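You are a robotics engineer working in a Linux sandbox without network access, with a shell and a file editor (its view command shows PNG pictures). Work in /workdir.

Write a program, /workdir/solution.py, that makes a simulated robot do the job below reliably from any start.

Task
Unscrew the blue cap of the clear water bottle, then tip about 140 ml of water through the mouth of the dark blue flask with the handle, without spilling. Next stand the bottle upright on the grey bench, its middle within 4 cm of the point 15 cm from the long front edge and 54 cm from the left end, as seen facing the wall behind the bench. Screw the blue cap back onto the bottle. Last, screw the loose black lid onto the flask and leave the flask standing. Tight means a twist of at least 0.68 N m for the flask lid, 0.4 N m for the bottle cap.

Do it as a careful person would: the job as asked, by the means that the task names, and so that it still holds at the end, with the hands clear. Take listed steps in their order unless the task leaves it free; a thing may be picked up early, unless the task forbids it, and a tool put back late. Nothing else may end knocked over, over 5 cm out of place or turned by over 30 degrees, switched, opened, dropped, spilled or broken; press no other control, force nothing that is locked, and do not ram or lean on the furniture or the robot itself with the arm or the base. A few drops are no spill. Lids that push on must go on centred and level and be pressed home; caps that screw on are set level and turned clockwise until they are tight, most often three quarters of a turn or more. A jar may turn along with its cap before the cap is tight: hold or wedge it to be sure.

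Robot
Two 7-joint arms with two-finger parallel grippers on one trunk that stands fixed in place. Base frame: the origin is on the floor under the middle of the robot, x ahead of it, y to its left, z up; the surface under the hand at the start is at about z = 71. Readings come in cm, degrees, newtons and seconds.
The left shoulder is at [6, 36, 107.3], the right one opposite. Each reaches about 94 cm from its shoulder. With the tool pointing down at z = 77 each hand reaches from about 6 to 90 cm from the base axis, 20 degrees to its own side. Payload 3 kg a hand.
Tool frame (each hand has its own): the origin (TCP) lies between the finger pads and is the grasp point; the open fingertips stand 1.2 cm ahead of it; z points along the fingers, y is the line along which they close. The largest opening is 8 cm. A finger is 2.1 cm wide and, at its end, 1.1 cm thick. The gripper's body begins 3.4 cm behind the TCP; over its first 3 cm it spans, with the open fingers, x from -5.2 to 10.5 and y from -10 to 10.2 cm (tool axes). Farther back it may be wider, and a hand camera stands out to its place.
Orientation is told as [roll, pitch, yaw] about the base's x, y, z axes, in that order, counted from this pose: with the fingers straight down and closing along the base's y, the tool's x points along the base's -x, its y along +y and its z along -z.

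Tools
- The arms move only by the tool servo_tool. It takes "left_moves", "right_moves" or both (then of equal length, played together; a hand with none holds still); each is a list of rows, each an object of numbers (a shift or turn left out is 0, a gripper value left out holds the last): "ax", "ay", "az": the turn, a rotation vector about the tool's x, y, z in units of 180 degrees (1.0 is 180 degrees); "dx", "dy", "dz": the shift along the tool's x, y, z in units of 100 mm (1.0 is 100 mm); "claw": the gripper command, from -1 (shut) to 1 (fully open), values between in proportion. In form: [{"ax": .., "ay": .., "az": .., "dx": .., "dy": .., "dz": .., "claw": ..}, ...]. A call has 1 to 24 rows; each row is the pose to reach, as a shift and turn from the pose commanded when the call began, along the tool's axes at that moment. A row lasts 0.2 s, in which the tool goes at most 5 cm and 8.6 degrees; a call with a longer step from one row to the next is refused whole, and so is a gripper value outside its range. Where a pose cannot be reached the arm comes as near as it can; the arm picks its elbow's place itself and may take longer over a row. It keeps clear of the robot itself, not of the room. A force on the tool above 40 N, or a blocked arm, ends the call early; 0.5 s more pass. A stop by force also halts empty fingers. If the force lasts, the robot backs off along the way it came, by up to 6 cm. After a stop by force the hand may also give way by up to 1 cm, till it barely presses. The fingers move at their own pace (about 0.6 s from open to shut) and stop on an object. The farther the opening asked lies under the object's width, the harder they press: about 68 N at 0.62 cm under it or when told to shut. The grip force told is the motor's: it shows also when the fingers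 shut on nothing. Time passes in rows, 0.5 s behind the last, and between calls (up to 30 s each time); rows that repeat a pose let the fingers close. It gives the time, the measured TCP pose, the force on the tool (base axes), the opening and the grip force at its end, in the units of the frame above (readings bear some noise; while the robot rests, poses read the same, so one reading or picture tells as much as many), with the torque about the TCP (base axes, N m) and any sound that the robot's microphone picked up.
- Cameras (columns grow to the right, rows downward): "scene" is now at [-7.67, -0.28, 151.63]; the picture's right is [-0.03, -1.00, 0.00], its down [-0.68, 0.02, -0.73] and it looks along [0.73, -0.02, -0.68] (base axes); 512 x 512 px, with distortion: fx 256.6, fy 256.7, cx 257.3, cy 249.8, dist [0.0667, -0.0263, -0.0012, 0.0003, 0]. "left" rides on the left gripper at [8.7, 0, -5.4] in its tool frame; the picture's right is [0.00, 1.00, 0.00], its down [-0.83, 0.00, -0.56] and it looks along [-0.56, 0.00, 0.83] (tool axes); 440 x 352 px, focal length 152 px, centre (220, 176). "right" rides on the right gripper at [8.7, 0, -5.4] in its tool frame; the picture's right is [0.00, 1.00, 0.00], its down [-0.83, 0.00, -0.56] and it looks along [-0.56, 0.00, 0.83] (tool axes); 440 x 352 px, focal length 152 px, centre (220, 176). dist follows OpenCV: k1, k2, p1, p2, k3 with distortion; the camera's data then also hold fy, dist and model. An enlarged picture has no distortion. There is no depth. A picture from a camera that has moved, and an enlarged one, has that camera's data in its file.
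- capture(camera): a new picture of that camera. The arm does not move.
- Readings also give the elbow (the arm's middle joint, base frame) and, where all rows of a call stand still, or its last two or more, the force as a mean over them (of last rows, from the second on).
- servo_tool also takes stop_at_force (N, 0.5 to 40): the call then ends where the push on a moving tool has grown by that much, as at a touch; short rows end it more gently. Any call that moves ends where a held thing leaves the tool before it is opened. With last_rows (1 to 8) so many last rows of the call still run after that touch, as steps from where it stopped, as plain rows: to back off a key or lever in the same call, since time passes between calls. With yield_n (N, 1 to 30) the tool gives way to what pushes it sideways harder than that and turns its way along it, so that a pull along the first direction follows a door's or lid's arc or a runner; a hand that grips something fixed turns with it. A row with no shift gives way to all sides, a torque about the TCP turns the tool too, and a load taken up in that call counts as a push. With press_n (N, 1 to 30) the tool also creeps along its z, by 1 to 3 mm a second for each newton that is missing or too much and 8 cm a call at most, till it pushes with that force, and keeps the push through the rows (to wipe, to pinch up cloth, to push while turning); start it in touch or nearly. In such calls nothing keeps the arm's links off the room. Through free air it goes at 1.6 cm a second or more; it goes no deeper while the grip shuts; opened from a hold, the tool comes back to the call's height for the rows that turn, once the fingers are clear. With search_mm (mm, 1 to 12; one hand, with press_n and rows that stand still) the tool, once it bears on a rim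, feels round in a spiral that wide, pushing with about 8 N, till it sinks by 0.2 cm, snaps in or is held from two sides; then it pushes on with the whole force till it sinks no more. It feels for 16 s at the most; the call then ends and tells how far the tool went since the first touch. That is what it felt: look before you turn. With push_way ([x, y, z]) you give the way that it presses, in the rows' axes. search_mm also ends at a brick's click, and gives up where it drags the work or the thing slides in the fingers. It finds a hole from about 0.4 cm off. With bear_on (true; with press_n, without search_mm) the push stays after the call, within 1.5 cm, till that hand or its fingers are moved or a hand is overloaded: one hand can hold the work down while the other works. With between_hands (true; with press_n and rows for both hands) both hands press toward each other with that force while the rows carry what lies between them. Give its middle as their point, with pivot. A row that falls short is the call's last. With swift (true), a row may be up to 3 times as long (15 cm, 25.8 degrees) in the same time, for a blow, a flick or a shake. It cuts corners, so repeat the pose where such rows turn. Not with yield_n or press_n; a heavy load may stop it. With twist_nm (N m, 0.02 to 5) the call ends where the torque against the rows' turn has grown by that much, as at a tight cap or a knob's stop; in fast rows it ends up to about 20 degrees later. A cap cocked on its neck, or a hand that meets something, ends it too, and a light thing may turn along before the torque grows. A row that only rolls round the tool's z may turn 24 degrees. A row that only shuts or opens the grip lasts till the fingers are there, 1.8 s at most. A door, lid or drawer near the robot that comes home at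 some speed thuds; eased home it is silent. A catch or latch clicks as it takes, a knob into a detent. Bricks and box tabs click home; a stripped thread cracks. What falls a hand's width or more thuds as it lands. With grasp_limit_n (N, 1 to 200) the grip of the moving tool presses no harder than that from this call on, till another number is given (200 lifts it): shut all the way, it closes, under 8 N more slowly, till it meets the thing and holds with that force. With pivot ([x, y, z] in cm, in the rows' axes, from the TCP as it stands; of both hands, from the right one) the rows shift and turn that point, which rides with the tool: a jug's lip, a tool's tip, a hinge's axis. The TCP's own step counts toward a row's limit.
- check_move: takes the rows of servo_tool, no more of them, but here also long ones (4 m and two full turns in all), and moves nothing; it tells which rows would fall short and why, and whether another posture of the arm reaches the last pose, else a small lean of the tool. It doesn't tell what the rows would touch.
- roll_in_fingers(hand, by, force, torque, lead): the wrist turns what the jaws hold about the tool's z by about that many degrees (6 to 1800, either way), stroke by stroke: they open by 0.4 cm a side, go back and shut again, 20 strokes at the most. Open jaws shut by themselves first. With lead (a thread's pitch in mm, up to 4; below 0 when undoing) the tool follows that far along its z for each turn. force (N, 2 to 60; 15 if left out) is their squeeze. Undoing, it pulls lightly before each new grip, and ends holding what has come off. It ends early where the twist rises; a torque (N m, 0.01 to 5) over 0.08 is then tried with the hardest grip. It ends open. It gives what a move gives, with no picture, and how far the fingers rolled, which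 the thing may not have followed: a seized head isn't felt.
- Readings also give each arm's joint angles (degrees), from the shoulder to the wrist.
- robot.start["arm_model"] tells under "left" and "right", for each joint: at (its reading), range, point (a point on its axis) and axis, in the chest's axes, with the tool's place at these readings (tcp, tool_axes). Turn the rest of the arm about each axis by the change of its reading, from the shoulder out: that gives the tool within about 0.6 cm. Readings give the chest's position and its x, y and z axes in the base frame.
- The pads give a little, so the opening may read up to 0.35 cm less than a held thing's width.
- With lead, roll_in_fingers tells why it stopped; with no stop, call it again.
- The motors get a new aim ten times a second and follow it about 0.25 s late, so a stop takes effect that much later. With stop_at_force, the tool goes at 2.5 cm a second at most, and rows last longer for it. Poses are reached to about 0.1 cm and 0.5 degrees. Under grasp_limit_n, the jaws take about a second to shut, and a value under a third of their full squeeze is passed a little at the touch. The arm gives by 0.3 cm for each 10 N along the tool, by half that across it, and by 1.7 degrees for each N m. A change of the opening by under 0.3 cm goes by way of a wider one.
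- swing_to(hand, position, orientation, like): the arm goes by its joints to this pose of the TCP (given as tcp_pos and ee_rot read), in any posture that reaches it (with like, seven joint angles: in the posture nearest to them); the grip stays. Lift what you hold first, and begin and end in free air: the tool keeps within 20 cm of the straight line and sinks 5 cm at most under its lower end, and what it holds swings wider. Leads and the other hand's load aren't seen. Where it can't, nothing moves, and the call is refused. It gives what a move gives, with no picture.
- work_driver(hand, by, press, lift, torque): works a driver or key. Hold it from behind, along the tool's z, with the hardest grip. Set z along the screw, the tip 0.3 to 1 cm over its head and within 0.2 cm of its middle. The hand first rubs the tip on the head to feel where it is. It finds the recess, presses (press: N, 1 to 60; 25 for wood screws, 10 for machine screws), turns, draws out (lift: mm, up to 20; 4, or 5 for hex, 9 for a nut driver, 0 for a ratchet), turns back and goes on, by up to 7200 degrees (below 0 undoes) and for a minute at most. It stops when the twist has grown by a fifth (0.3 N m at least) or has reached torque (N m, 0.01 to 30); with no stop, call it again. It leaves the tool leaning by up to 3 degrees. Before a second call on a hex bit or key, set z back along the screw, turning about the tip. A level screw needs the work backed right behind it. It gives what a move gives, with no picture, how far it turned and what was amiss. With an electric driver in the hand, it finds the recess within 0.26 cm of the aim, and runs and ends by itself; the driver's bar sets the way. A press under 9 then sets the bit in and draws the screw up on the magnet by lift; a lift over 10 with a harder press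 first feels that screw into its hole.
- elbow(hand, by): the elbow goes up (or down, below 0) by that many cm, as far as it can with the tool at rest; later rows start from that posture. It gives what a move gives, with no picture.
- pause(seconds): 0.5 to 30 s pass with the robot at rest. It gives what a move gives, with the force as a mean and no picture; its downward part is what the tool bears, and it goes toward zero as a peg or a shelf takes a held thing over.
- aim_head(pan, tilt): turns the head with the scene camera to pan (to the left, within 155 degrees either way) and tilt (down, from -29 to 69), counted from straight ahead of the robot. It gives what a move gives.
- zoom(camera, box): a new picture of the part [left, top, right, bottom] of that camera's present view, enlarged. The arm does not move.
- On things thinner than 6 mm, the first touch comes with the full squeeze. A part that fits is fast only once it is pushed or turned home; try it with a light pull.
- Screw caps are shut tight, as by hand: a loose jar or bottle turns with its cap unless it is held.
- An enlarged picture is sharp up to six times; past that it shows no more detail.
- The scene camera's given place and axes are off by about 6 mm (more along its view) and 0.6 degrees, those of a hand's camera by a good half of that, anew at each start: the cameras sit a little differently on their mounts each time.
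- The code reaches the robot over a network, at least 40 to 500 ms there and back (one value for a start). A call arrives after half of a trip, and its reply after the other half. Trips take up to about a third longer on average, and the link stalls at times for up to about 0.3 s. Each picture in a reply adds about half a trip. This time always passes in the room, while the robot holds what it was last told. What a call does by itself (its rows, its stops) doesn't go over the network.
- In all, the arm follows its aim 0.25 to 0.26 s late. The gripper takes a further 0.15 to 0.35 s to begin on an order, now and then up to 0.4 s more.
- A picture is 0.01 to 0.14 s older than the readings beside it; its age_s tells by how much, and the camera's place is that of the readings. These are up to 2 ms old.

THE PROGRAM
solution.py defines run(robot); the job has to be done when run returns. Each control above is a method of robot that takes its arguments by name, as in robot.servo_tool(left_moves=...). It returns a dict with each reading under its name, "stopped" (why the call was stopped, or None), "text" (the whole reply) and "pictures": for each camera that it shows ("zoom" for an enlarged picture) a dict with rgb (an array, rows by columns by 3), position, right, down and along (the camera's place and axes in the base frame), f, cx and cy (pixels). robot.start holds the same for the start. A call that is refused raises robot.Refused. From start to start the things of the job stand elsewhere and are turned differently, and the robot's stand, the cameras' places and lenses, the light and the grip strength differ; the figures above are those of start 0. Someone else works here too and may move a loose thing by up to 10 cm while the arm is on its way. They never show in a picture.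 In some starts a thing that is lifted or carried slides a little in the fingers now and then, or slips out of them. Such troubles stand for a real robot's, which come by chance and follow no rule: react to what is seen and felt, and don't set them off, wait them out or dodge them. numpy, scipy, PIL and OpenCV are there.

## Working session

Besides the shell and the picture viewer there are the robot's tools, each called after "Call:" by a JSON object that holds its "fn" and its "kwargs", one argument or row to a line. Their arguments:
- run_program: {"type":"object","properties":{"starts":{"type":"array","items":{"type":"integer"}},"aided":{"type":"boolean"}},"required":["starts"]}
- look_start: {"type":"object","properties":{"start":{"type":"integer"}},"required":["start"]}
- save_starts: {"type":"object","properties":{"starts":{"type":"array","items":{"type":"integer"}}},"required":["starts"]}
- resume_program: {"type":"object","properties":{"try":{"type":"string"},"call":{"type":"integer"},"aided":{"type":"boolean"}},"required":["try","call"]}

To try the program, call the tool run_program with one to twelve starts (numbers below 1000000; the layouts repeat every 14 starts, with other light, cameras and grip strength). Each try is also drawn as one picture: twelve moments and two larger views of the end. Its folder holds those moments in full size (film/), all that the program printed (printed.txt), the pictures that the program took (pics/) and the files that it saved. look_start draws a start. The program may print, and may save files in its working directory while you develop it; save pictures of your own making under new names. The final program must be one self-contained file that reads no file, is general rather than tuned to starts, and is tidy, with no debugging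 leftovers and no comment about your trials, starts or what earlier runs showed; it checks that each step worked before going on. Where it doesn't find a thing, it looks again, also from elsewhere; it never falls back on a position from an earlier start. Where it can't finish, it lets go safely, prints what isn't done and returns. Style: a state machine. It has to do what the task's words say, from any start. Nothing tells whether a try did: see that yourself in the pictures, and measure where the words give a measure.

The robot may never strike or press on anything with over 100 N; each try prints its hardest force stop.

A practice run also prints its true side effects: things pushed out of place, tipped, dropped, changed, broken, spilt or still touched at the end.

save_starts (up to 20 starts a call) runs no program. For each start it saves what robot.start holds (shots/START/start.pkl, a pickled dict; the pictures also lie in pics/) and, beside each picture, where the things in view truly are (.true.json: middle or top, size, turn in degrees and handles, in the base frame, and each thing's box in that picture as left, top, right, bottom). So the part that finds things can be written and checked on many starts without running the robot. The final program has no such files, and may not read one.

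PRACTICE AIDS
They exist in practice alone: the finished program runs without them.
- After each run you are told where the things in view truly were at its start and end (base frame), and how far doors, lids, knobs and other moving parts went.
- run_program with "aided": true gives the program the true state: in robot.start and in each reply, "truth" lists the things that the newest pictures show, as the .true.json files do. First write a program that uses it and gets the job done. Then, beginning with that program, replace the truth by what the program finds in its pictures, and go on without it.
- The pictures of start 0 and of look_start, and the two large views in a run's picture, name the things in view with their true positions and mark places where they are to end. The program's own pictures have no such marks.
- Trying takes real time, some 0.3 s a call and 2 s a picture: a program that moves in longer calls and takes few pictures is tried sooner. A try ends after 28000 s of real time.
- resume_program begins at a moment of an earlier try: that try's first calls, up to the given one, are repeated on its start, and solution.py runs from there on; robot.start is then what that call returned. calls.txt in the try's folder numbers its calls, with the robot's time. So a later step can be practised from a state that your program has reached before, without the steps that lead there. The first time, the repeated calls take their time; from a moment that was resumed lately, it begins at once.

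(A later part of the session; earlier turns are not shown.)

Call:
{"fn": "run_program", "kwargs": {
  "starts": [19,33,7,10,3,9],
  "aided": true
}}

```text
start 19: the program ran to its end; ended at 96 s after 65 calls; force stops 0; side effects: none; picture: runs/021_start19/film.png
truly, at the start (base frame, cm): water bottle middle [66.4, 20.5, 82.5], turned -18.0 degrees; flask middle [77.6, 0.7, 79.5], turned -105.0 degrees; bench front top [75.0, 4.0, 71.0], turned -90.0 degrees; bottle cap middle [66.4, 20.5, 93.6], turned -18.0 degrees
truly, at the end (base frame, cm): water bottle middle [66.4, 20.5, 82.5], turned -18.0 degrees; flask middle [68.1, -3.4, 79.5], turned -95.0 degrees; bench front top [75.0, 4.0, 71.0], turned -90.0 degrees; bottle cap middle [66.4, 20.5, 93.6], turned -18.0 degrees; flask lid middle [74.0, -17.9, 72.8], turned -90.0 degrees
truly, parts that move: right front corner flap turns from 0 (shut) to 90 (open) degrees: 0 at the start, 0 to 0 on the way, 0 at the end; right front corner flap turns from 0 (shut) to 90 (open) degrees: 0 at the start, 0 to 0 on the way, 0 at the end; front wall turns from 0 (shut) to 90 (open) degrees: 0 at the start, 0 to 0 on the way, 0 at the end; right front corner flap tab turns from 0 (shut) to 60 (open) degrees: 0.1 at the start, 0.1 to 0.1 on the way, 0.1 at the end; front wall turns from 0 (shut) to 90 (open) degrees: 0 at the start, 0 to 0 on the way, 0 at the end; front wall turns from 0 (shut) to 90 (open) degrees: 0 at the start, 0 to 0 on the way, 0 at the end; left front corner flap tab turns from 0 (shut) to 60 (open) degrees: -0 at the start, -0 to -0 on the way, -0 at the end; left front corner flap turns from 0 (shut) to 90 (open) degrees: 3.6 at the start, 3.6 to 3.6 on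 the way, 3.6 at the end

sim 95 real 158

start 33: the program ran to its end; ended at 88 s after 65 calls; force stops 0; side effects: none; picture: runs/021_start33/film.png
truly, at the start (base frame, cm): water bottle middle [66.4, 20.5, 82.5], turned -18.0 degrees; flask middle [77.6, 0.7, 79.5], turned -105.0 degrees; bench front top [75.0, 4.0, 71.0], turned -90.0 degrees; bottle cap middle [66.4, 20.5, 93.6], turned -18.0 degrees
truly, at the end (base frame, cm): water bottle middle [66.4, 20.5, 82.5], turned -18.0 degrees; flask middle [68.0, -3.4, 79.5], turned -95.0 degrees; bench front top [75.0, 4.0, 71.0], turned -90.0 degrees; bottle cap middle [66.4, 20.5, 93.6], turned -18.0 degrees; flask lid middle [74.0, -17.9, 72.8], turned -90.0 degrees
truly, parts that move: right front corner flap turns from 0 (shut) to 90 (open) degrees: 0 at the start, 0 to 0 on the way, 0 at the end; right front corner flap turns from 0 (shut) to 90 (open) degrees: 0 at the start, 0 to 0 on the way, 0 at the end; front wall turns from 0 (shut) to 90 (open) degrees: 0 at the start, 0 to 0 on the way, 0 at the end; right front corner flap tab turns from 0 (shut) to 60 (open) degrees: 0.1 at the start, 0.1 to 0.1 on the way, 0.1 at the end; front wall turns from 0 (shut) to 90 (open) degrees: 0 at the start, 0 to 0 on the way, 0 at the end; front wall turns from 0 (shut) to 90 (open) degrees: 0 at the start, 0 to 0 on the way, 0 at the end; left front corner flap tab turns from 0 (shut) to 60 (open) degrees: -0 at the start, -0 to -0 on the way, -0 at the end; left front corner flap turns from 0 (shut) to 90 (open) degrees: 3.6 at the start, 3.6 to 3.6 on the way, 3.6 at the end

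sim 88 real 184

start 7: the program ran to its end; ended at 108 s after 72 calls; force stops 0; side effects: none; picture: runs/021_start7/film.png
truly, at the start (base frame, cm): water bottle middle [68.3, 20.7, 82.5], turned 140.0 degrees; flask middle [74.4, 4.3, 79.5], turned -21.0 degrees; bench front top [75.0, 4.0, 71.0], turned -90.0 degrees; bottle cap middle [68.3, 20.7, 93.6], turned 140.0 degrees; flask lid middle [74.0, -17.9, 72.8], turned -90.0 degrees
truly, at the end (base frame, cm): water bottle middle [68.3, 20.7, 82.5], turned 140.0 degrees; flask middle [70.3, -2.1, 79.5], turned -35.0 degrees; bench front top [75.0, 4.0, 71.0], turned -90.0 degrees; bottle cap middle [68.3, 20.7, 93.6], turned 140.0 degrees; flask lid middle [74.0, -17.9, 72.8], turned -90.0 degrees
truly, parts that move: front wall turns from 0 (shut) to 90 (open) degrees: 0 at the start, 0 to 0 on the way, 0 at the end; front wall turns from 0 (shut) to 90 (open) degrees: 0 at the start, 0 to 0 on the way, 0 at the end; right front corner flap turns from 0 (shut) to 90 (open) degrees: 0 at the start, 0 to 0 on the way, 0 at the end; left front corner flap tab turns from 0 (shut) to 60 (open) degrees: -0 at the start, -0 to -0 on the way, -0 at the end; front wall turns from 0 (shut) to 90 (open) degrees: 0 at the start, 0 to 0 on the way, 0 at the end; right front corner flap turns from 0 (shut) to 90 (open) degrees: 0 at the start, 0 to 0 on the way, 0 at the end; right front corner flap turns from 0 (shut) to 90 (open) degrees: 0 at the start, 0 to 0 on the way, 0 at the end; left front corner flap turns from 0 (shut) to 90 (open) degrees: 3.6 at the start, 3.6 to 3.6 on the way, 3.6 at the end

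sim 107 real 184

start 10: the program ran to its end; ended at 90 s after 65 calls; force stops 0; side effects: none; picture: runs/021_start10/film.png
truly, at the start (base frame, cm): water bottle middle [63.7, 18.1, 82.5], turned -18.0 degrees; flask middle [70.6, 1.2, 79.5], turned -173.0 degrees; bench front top [60.0, 4.0, 71.0], turned -90.0 degrees; bottle cap middle [63.7, 18.1, 93.6], turned -18.0 degrees; flask lid middle [59.0, -17.9, 72.8], turned -90.0 degrees
truly, at the end (base frame, cm): water bottle middle [63.7, 18.1, 82.5], turned -18.0 degrees; flask middle [52.9, -3.1, 79.5], turned -91.0 degrees; bench front top [60.0, 4.0, 71.0], turned -90.0 degrees; bottle cap middle [63.7, 18.1, 93.6], turned -18.0 degrees; flask lid middle [59.0, -17.9, 72.8], turned -90.0 degrees
truly, parts that move: right front corner flap turns from 0 (shut) to 90 (open) degrees: 0 at the start, 0 to 0 on the way, 0 at the end; right front corner flap tab turns from 0 (shut) to 60 (open) degrees: 0.1 at the start, 0.1 to 0.1 on the way, 0.1 at the end; right front corner flap turns from 0 (shut) to 90 (open) degrees: 0 at the start, 0 to 0 on the way, 0 at the end; right front corner flap turns from 0 (shut) to 90 (open) degrees: 0 at the start, 0 to 0 on the way, 0 at the end; front wall turns from 0 (shut) to 90 (open) degrees: 0 at the start, 0 to 0 on the way, 0 at the end; front wall turns from 0 (shut) to 90 (open) degrees: 0 at the start, 0 to 0 on the way, 0 at the end; left front corner flap tab turns from 0 (shut) to 60 (open) degrees: -0 at the start, -0 to -0 on the way, -0 at the end; left front corner flap turns from 0 (shut) to 90 (open) degrees: 3.6 at the start, 3.6 to 3.6 on the way, 3.6 at the end

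sim 89 real 158

start 3: the program ran to its end; ended at 101 s after 68 calls; force stops 0; side effects: none; picture: runs/021_start3/film.png
truly, at the start (base frame, cm): water bottle middle [61.1, 18.4, 82.5], turned 27.0 degrees; flask middle [49.3, 3.0, 79.5], turned -83.0 degrees; bench front top [55.0, 4.0, 71.0], turned -90.0 degrees; bottle cap middle [61.1, 18.4, 93.6], turned 27.0 degrees
truly, at the end (base frame, cm): water bottle middle [61.1, 18.4, 82.5], turned 27.0 degrees; flask middle [47.4, -2.6, 79.5], turned -84.0 degrees; bench front top [55.0, 4.0, 71.0], turned -90.0 degrees; bottle cap middle [61.1, 18.4, 93.6], turned 27.0 degrees; flask lid middle [54.0, -17.9, 72.8], turned -90.0 degrees
truly, parts that move: front wall turns from 0 (shut) to 90 (open) degrees: 0 at the start, 0 to 0 on the way, 0 at the end; right front corner flap turns from 0 (shut) to 90 (open) degrees: 0 at the start, 0 to 0 on the way, 0 at the end; left front corner flap turns from 0 (shut) to 90 (open) degrees: 3.6 at the start, 3.6 to 3.6 on the way, 3.6 at the end

sim 100 real 168

start 9: the program ran to its end; ended at 105 s after 65 calls; force stops 0; side effects: none; picture: runs/021_start9/film.png
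truly, at the start (base frame, cm): water bottle middle [46.9, 24.2, 82.5], turned -91.0 degrees; flask middle [66.4, 10.4, 79.5], turned 69.0 degrees; bench front top [55.0, 9.0, 71.0], turned -90.0 degrees; bottle cap middle [46.9, 24.2, 93.6], turned -91.0 degrees; marker cap middle [70.0, -23.9, 72.0], turned 179.0 degrees
truly, at the end (base frame, cm): water bottle middle [46.9, 24.2, 82.5], turned -91.0 degrees; flask middle [50.2, 3.0, 79.5], turned -35.0 degrees; bench front top [55.0, 9.0, 71.0], turned -90.0 degrees; bottle cap middle [46.9, 24.2, 93.6], turned -91.0 degrees; flask lid middle [54.0, -12.9, 72.8], turned -90.0 degrees
truly, parts that move: right front corner flap turns from 0 (shut) to 90 (open) degrees: 0 at the start, 0 to 0 on the way, 0 at the end; front wall turns from 0 (shut) to 90 (open) degrees: 0 at the start, 0 to 0 on the way, 0 at the end; right front corner flap turns from 0 (shut) to 90 (open) degrees: 0 at the start, 0 to 0 on the way, 0 at the end; right front corner flap turns from 0 (shut) to 90 (open) degrees: 0 at the start, 0 to 0 on the way, 0 at the end; front wall turns from 0 (shut) to 90 (open) degrees: 0 at the start, 0 to 0 on the way, 0 at the end; front wall turns from 0 (shut) to 90 (open) degrees: 0 at the start, 0 to 0 on the way, 0 at the end; left front corner flap turns from 0 (shut) to 90 (open) degrees: 3.6 at the start, 3.6 to 3.6 on the way, 3.6 at the end; right side wall turns from 0 (shut) to 90 (open) degrees: 0 at the start, 0 to 0 on the way, 0 at the end

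sim 103 real 191
```

```bash
cd /workdir; ls; ls dev; wc -l dev/p*.py; cat dev/build.sh; ls runs | tail -30
```

```text
dev
pics
runs
shots
solution.py
start0
tile.py
build.sh
core0.py
dbg.py
e1.py
e2.py
e3.py
e4.py
ed.py
g1.py
g2.py
h1.py
inj.py
k1.py
k2.py
k3.py
k4.py
kin.py
lg.sh
mall.sh
mock0.py
mock1.py
p0_head.py
p0_head_v2.txt
p0_head_v3.txt
p1_vision.py
p1_vision_v3.txt
p2_hand.py
p2_hand_v3.txt
p3_job.py
p3_job_v1.txt
p3_job_v2.txt
p3_job_v3.txt
pf.py
plan1.py
plan2.py
ps.py
set9.pkl
set9.py
sh.py
sweep.py
t1.py
t2.py
t3.py
t4.py
t5.py
t6.py
t7.py
t9.py
t9a.py
t9b.py
t9c.py
t9d.py
t9e.py
x1.py
x2.py
x3.py
x4.py
x5.py
x6.py
xcore.py
  150 dev/p0_head.py
  231 dev/p1_vision.py
  150 dev/p2_hand.py
  917 dev/p3_job.py
   32 dev/pf.py
    3 dev/plan1.py
    3 dev/plan2.py
   22 dev/ps.py
 1508 total
#!/bin/bash
cd /workdir/dev; cat p0_head.py p1_vision.py p2_hand.py p3_job.py "$@" > ../solution.py; python3 -m py_compile ../solution.py; rm -rf ../__pycache__
016_start19
016_start20
016_start21
016_start22
016_start23
016_start24
016_start25
017_start23
018_start23
019_start0
019_start2
019_start5
020_start14
020_start15
020_start16
020_start17
020_start18
020_start19
020_start20
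020_start21
020_start22
020_start23
020_start24
020_start25
021_start10
021_start19
021_start3
021_start33
021_start7
021_start9
```

```bash
cd /workdir/dev; cat p0_head.py p1_vision.py
```

```text
"""Open a water bottle, pour from it into a flask, and close both again.

The left hand holds the bottle and the flask from the side. The right hand works the cap and the
lid from above, and its camera does the fine measuring. Lengths are in cm, angles in degrees.
"""
from collections import Counter, namedtuple
from contextlib import suppress
from itertools import product

import cv2
import numpy as np
from scipy.optimize import least_squares
from scipy.spatial.transform import Rotation

POUR_ML = 140.0
GOAL_FROM_FRONT, GOAL_FROM_LEFT = 15.0, 54.0
BENCH = 71.0

UP = np.array([0.0, 0.0, 1.0])
DOWN = np.diag([-1.0, 1.0, -1.0])           # the tool's axes with the fingers straight down
SHOULDER = np.array([6.0, -36.0, 107.3])    # of the right arm
LEANS = (0, 20, 32, 40, 48)                 # of the right hand; the more it leans, the farther it reaches
BENCH_LEANS = LEANS[:3]                     # at these its camera stays clear of the bench


# ---------------------------------------------------------------- geometry

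def unit(v):
    v = np.asarray(v, float)
    return v / np.linalg.norm(v, axis=-1, keepdims=True)


def rot(axis, degrees):
    return Rotation.from_rotvec(unit(axis) * np.radians(degrees)).as_matrix()


def heading(degrees):
    a = np.radians(degrees)
    return np.stack([np.cos(a), np.sin(a), np.zeros_like(a)], axis=-1)


def bearing(v):
    return float(np.degrees(np.arctan2(v[1], v[0])))


def wrap(degrees, middle=0.0):
    return (degrees - middle + 180.0) % 360.0 - 180.0 + middle


def apart(a, b):
    """The distance of two points as seen from above."""
    return float(np.hypot(a[0] - b[0], a[1] - b[1]))


def at_height(p, z):
    return np.array([p[0], p[1], z])


def from_above(yaw, lean=0.0):
    """Tool axes with the fingers down, leaning toward yaw; the camera looks that way."""
    return rot(UP, yaw) @ rot([0, 1, 0], -lean) @ DOWN


def from_side(yaw, roll=0.0):
    """Tool axes with the fingers level and pointing to yaw; unrolled, the camera is on top."""
    return rot(heading(yaw), roll) @ np.column_stack([UP, heading(yaw - 90), heading(yaw)])


def yaw_of(R):
    """The yaw of a tool that comes from above."""
    return bearing(R[:, 1]) - 90.0


def at_ease(p, lean=0):
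    """The right hand's axes at p with its wrist in the middle of its range."""
    return from_above(bearing(p - SHOULDER) + (0 if lean else 90), lean)


def lowest(R):
    """The least height of the TCP at which the fingertips stay clear of the bench."""
    return BENCH + 0.25 + 1.2 * abs(R[2, 2]) + 1.05 * abs(R[2, 0])


def swivel(p, R):
    """How far the right hand is turned from looking away from its shoulder."""
    return wrap(yaw_of(R) - bearing(p - SHOULDER), 45.0)


def in_reach(p, R):
    """Whether the right arm is long enough for this pose."""
    to_wrist = p - 20.7 * R[:, 2] - SHOULDER
    along = to_wrist @ R[:, 2]
    return np.hypot(along, np.linalg.norm(to_wrist - along * R[:, 2]) - 8.8) < 70.3


def drawn_in(p, R):
    """The point p, drawn toward the right shoulder as far as the arm needs."""
    while not in_reach(p, R) and apart(p, SHOULDER) > 40:
        p = p - 0.5 * heading(bearing(p - SHOULDER))
    return p


def stroke(p, lean):
    """The least and the greatest yaw of the right hand, leaning so, as it turns a thing at p."""
    away = bearing(p - SHOULDER)
    if lean == 0:
        return (away - 90, away + 180) if in_reach(p + UP, from_above(away)) else (away, away)
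    half = max([0] + [y for y in range(0, 71, 5) if in_reach(p + UP, from_above(away + y, lean))])
    return max(away - half, lean - 50.0), away + half      # any lower, and the wrist nears the left arm


def least_lean(p):
    """The least lean that leaves the right hand a long stroke at p."""
    return max(LEANS, key=lambda lean: min(np.ptp(stroke(p, lean)), 90))


def can_turn(p):
    return np.ptp(stroke(p, least_lean(p))) >= 70


# The open hand as balls (x, y, z, radius) in its tool frame.
HAND_BALLS = np.array([(0, y, 0.2, 1.1) for y in (-4.5, 4.5)] + [(0, y, -2.3, 1.3) for y in (-5.3, 5.3)]
                      + [(0, y, z, 3.0) for y in (-7.4, -3.7, 0, 3.7, 7.4) for z in (-6.2, -8.5)]
                      + [(8.9, 0, -6, 2.0), (5.5, 0, -8, 1.3), (0, 0, -14, 6.0), (0, 0, -20, 6.0)])


def hand_balls(p, R):
    """The middles and radii of the balls of a hand; one from above is the right one, with its forearm."""
    middles, radii = p + HAND_BALLS[:, :3] @ R.T, HAND_BALLS[:, 3]
    if R[2, 2] > -0.5:
        return middles, radii
    wrist = p - 20.7 * R[:, 2]
    wrist = wrist + 8.8 * unit(np.cross(R[:, 2], np.cross(SHOULDER - wrist, R[:, 2])))
    return np.vstack([middles, wrist, wrist + 10 * unit(SHOULDER + 20 * UP - wrist)]), np.r_[radii, 9.0, 9.0]


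def clearance(p, R, posts):
    """The least gap between the open hand and upright posts, each given as (top, radius)."""
    middles, radii = hand_balls(p, R)
    tops, widths = map(np.array, zip(*posts))
    offsets = middles[:, None] - tops
    beside = np.maximum(np.linalg.norm(offsets[..., :2], axis=2) - widths, 0)
    return float(np.min(np.hypot(beside, np.maximum(offsets[..., 2], 0)) - radii[:, None]))


def eased(steps):
    """Shares of a way that is this many full steps long, with a gentle start and end."""
    count = np.arange(int(steps) + 3)
    sizes = np.minimum(np.minimum(count + 1, len(count) - count), 3)
    return np.cumsum(sizes) / sizes.sum()


# ---------------------------------------------------------------- seeing

# A round thing: its outline is that of these circles (radius, height over its reference point), and
# it shows its feature at one of these insets from the outline. It counts as seen when the given
# share of the outline lies on edges of the feature.
Shape = namedtuple('Shape', 'circles feature insets share')
RIM = Shape(((3.27, 0.0),), 'dark', (0.12, 0.6), 0.8)                           # from the flask's mouth
LID = Shape(((3.48, 0.0), (3.48, 1.8), (3.07, 2.62)), 'dark', (0.6,), 0.6)      # from the lid's foot
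CAP = Shape(((1.63, -1.33), (1.63, -0.1), (1.54, 0.0)), 'blue', (0.6,), 0.7)    # from the cap's top
CAPPED = Shape(((1.62, -1.85),) + CAP.circles, 'blue', (0.6,), 0.75)            # the cap and the ring
RING = Shape(((1.63, -0.06), (1.63, 0.06)), 'blue', (0.12,), 0.7)               # the ring on the open neck

Fit = namedtuple('Fit', 'place axis share')


def camera_of(picture):
    return np.array(picture['position']), np.column_stack([picture['right'], picture['down'], picture['along']])


class View:
    """An enlarged picture with its camera, corrected by the known error of the camera's mount."""

    def __init__(self, picture, mount):
        self.given = camera_of(picture)
        self.position, self.axes = self.mounted(mount)
        self.f, self.centre = picture['f'], np.array([picture['cx'], picture['cy']]) - 0.5
        r, g, b = np.moveaxis(cv2.GaussianBlur(picture['rgb'].astype(np.float32), (0, 0), 0.8), 2, 0)
        self.size = np.array(r.shape[::-1])
        self.features = {'dark': -np.log((r + g + b) / 3 + 25) / 0.45,
                         'blue': (b - np.maximum(r, g) - 0.5 * np.abs(g - r)) / (b + 25) / 0.22}

    def mounted(self, mount):
        position, axes = self.given
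        return position + axes @ mount[:3], axes @ Rotation.from_rotvec(mount[3:]).as_matrix()

    def project(self, points):
        d = (points - self.position) @ self.axes
        return self.centre + self.f * d[..., :2] / np.maximum(d[..., 2:], 1e-3)

    def shows(self, pixels):
        return ((pixels >= 1) & (pixels <= self.size - 2)).all(axis=-1)

    def sample(self, feature, pixels):
        """The feature at these pixels; a step of 1 is a plain edge."""
        flat = np.clip(pixels, -9, 9999).reshape(-1, pixels.shape[-2], 2).astype(np.float32)
        parts = [cv2.remap(self.features[feature], flat[i:i + 30000], None, cv2.INTER_LINEAR,
                           borderMode=cv2.BORDER_REPLICATE) for i in range(0, len(flat), 30000)]
        return np.concatenate(parts).reshape(pixels.shape[:-1])

    def contrast(self, feature, inside, outside):
        """How much more of the feature the inside points show than their partners: -1 to 1."""
        a, b = self.project(inside), self.project(outside)
        step = np.clip(self.sample(feature, a) - self.sample(feature, b), -1.0, 1.0)
        return np.where(self.shows(a) & self.shows(b), step, 0.0)


def search(view, shape, middle, reach, plane=np.eye(3)[:2], axis=UP):
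    """The best few matches of a shape on a grid round middle, in the plane of two given ways."""
    step = 0.1 if reach < 6 else 0.2 if reach < 15 else 0.5
    line = np.arange(-reach, reach + step / 2, step)
    places = middle + np.stack(np.meshgrid(line, line), axis=-1).reshape(-1, 2) @ plane
    places = places[view.shows(view.project(places))]
    if not len(places):
        return []
    away = unit(np.cross(axis, np.cross(places - view.position, axis)) + 1e-9)[:, None]
    angles = np.radians(np.arange(7.5, 360, 15))[:, None]
    outward = np.cos(angles) * away + np.sin(angles) * np.cross(axis, away)
    radii, heights = np.array(shape.circles).T
    edge = places[:, None] + np.where(np.cos(angles) > 0, heights.max(), heights.min()) * axis + radii.max() * outward
    doubt = np.zeros(len(places))
    if shape is RIM and reach > 15:     # from afar, the dark wall under it tells the rim from the lid
        wall = view.project(places[:, None] - 2.0 * away - np.array([[5.0], [8.0], [11.0], [14.0]]) * UP)
        light = np.percentile(view.sample('dark', view.project(edge + 1.7 * outward)), 25, axis=1)[:, None]
        doubt = 0.15 * ((view.sample('dark', wall) - light < 1.0) & view.shows(wall)).sum(axis=1)
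    matches = []
    for inset in shape.insets:
        if inset < 0.3:                 # a thin band stands out on both sides
            bands = [edge - (inset + off) * outward for off in ((0.0,) if step < 0.15 else (-0.1, 0.0, 0.1))]
            score = np.max([sum(view.contrast(shape.feature, band, band + side * outward) for side in (-0.2, 0.2)) / 2
                            for band in bands], axis=0)
        else:
            score = view.contrast(shape.feature, edge - inset * outward, edge + 0.45 * outward)
        score = score.mean(axis=1) - doubt
        for _ in range(3):
            if score.max() > 0.25:
                matches.append((score.max(), places[np.argmax(score)]))
                score[np.linalg.norm(places - matches[-1][1], axis=1) < radii.max()] = 0.0
    return [place for _, place in sorted(matches, key=lambda match: -match[0])]


def outline(pixels, count=120):
    """Evenly spread points on the convex outline of these pixels, and their outward normals."""
    hull = cv2.convexHull(pixels.astype(np.float32))[:, 0].astype(float)
    edges = np.roll(hull, -1, axis=0) - hull
    lengths = np.linalg.norm(edges, axis=1)
    ends = np.cumsum(lengths)
    marks = (np.arange(count) + 0.5) * ends[-1] / count
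    k = np.searchsorted(ends, marks)
    points = hull[k] + edges[k] * (1 - (ends[k] - marks) / lengths[k])[:, None]
    normals = unit(edges[k][:, ::-1] * [1, -1])
    return points, normals * np.sign(((points - hull.mean(axis=0)) * normals).sum())


def fit(view, shape, place, axis=UP, hinge=None, pinch=None, slack=0.5, depth_slack=0.5):
    """Fits the shape's outline to the picture's edges, within about slack of the given place.

    The shape may also turn about the line hinge, and be pressed oval along the line pinch.
    """
    ray = unit(place - view.position)
    scale = view.f / max((place - view.position) @ view.axes[:, 2], 1.0)
    side = unit(np.cross(axis, [0.6, 0.8, 0.01]))
    circle = heading(np.arange(0.0, 360.0, 4.0)) @ np.array([side, np.cross(axis, side), axis])
    model = np.concatenate([r * circle + h * axis for r, h in shape.circles])

    def turn(x):
        return np.eye(3) if hinge is None else rot(hinge, 20 * x[3])

    def drawn(x):
        pressed = model if pinch is None else model - 0.2 * x[4] * np.outer(model @ pinch, pinch)
        return view.project(place + x[:3] + pressed @ turn(x).T)

    def misses(x, normals, reached):
        return (normals @ drawn(x).T).max(axis=1) - reached

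    def cost(x, normals, reached, give):
        miss = misses(x, normals, reached) / give
        return np.r_[miss / np.sqrt(1 + miss ** 2), x[:3] @ ray / depth_slack, x[:3] / 2, x[3:]]

    x = np.zeros(5)
    for width in (slack, 0.6 * slack, 0.15, 0.08):
        points, normals = outline(drawn(x))
        points, normals = points[view.shows(points)], normals[view.shows(points)]
        if len(points) < 30:
            return Fit(place, axis, 0.0)
        span = max(width * scale, 2.5)
        offsets = np.arange(-span - 1.5, span + 1.6, 0.25)
        profile = view.sample(shape.feature, points[:, None] + offsets[:, None] * normals[:, None])
        drop = profile[:, :-12] - profile[:, 12:]
        if shape is RIM and scale > 12:     # a bright line shows inside the rim: take the outer plain edge
            peaks = drop >= cv2.dilate(drop, np.ones((1, 9)))
            best = np.argmax(peaks * (np.minimum(drop, 0.6) + 0.1 * offsets[6:-6] / span), axis=1)
        else:
            best = np.argmax(drop * (1 - 0.4 * (offsets[6:-6] / span) ** 2), axis=1)
        strong = drop[np.arange(len(best)), best] > 0.3
        if strong.sum() < 20:
            return Fit(place, axis, 0.0)
        normals = normals[strong]
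        reached = (points[strong] * normals).sum(axis=1) + offsets[6:-6][best[strong]]
        x = least_squares(cost, x, args=(normals, reached, max(span / 4, 0.8)), x_scale=0.1, max_nfev=12).x
    on_edge = np.abs(misses(x, normals, reached)) < max(0.06 * scale, 1.0)
    return Fit(place + x[:3], turn(x) @ axis, on_edge.sum() / 120)


def best_fit(view, shape, guesses, share=None, **options):
    """The fit with the most outline on edges, or None if none has enough."""
    best = None
    for guess in guesses:
        for slack in (0.5, 0.2):
            found = fit(view, shape, guess, slack=slack, **options)
            if found.share >= (best.share if best else share or shape.share):
                best = found
            if found.share > 0.95:
                return found
    return best


def hollow(view, top):
    """Whether the cap shows its shaded inside there, and not its even top."""
    disc = top + np.array([0.0, 0.5, 0.9, 1.2])[:, None, None] * heading(np.arange(0.0, 360.0, 15.0))
    return bool(np.ptp(np.percentile(view.sample('dark', view.project(disc)), (10, 90))) > 0.7)


def mount_error(views, places):
    """From sightings of one still thing: the camera's error on its mount, the thing's place, the worst misfit."""
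    seen = [(p - v.position) @ v.axes for v, p in zip(views, places)]

    def misses(x):
        out = []
        for view, s in zip(views, seen):
            position, axes = view.mounted(x[:6])
            miss, ray = (x[6:9] - position) @ axes - s * (1 + x[9]), unit(s)
            out.append(np.r_[(miss - (miss @ ray) * ray) / 0.015, miss @ ray / 0.08])
        return np.concatenate(out)

    spread = np.array([0.3, 0.3, 0.3, 0.006, 0.006, 0.006])
    x = least_squares(lambda x: np.r_[misses(x), x[:6] / spread, x[9] / 0.005],
                      np.r_[np.zeros(6), np.mean(places, axis=0), 0.0], x_scale='jac').x
    return x[:6], x[6:9], float(np.abs(misses(x)).max())


def handle_bearing(views, mouth):
    """The way that the flask's handle points, or None if it doesn't stand out."""
    bearings = np.arange(-180.0, 180.0, 3.0)
    out, across = heading(bearings)[:, None], heading(bearings + 90)[:, None]
    radii, depths = np.array([[4.4, 2.0], [5.2, 2.0], [6.0, 2.2], [6.8, 3.2], [6.8, 4.5], [6.8, 6.0]]).T[..., None]
    tube = mouth + radii * out - depths * UP
    score = np.zeros(len(bearings))
    for view in views:
        for aside in (across, UP, unit(out + UP)):
            both = [view.contrast('dark', tube, tube + s * 1.4 * aside) for s in (-1, 1)]
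            score += np.maximum(np.minimum(*both), 0.0).mean(axis=1)
    score = sum(np.roll(score, k) for k in (-1, 0, 1)) / 3 / len(views)
    best = int(np.argmax(score))
    rival = score[np.abs(wrap(bearings - bearings[best])) > 30].max()
    return float(bearings[best]) if score[best] > max(0.2, 1.5 * rival) else None


def first_edge(view, start, way, offsets):
    """Going from start along way on the bench: (how far, how plain) the first straight edge across it is."""
    steps = np.arange(0.0, 80.0, 0.2)
    pixels = view.project(start + steps[:, None] * heading(way) + offsets[:, None, None] * heading(way - 90))
    dark, shown = view.sample('dark', pixels), view.shows(pixels)
    change = np.abs(dark[:, 3:] - dark[:, :-3]) * (shown[:, 3:] & shown[:, :-3])
    plain = np.percentile(cv2.dilate(change, np.ones((1, 3))), 30, axis=0)
    hits = np.flatnonzero(plain > 0.3)
    if not len(hits):
        return None, 0.0
    return steps[hits[0]] + 1.2, np.percentile(change[:, hits[0]:hits[0] + 10], 30, axis=0).max()


def bench_corner(view, inside):
    """From a point on the bench: its front left corner and the bearing of its depth, or None."""
    tries = [(first_edge(view, inside, yaw + 180, np.arange(8.0, 34.0)), yaw) for yaw in np.arange(-10.0, 10.1, 1.0)]
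    (front, plain), yaw = max(tries, key=lambda t: t[0][1])
    if front is None:
        return None
    on_edge = inside - front * heading(yaw) + 10.0 * heading(yaw + 90)
    left, _ = first_edge(view, on_edge, yaw + 90, np.arange(2.0, 20.0))
    return None if left is None else (on_edge + left * heading(yaw + 90), yaw)
```

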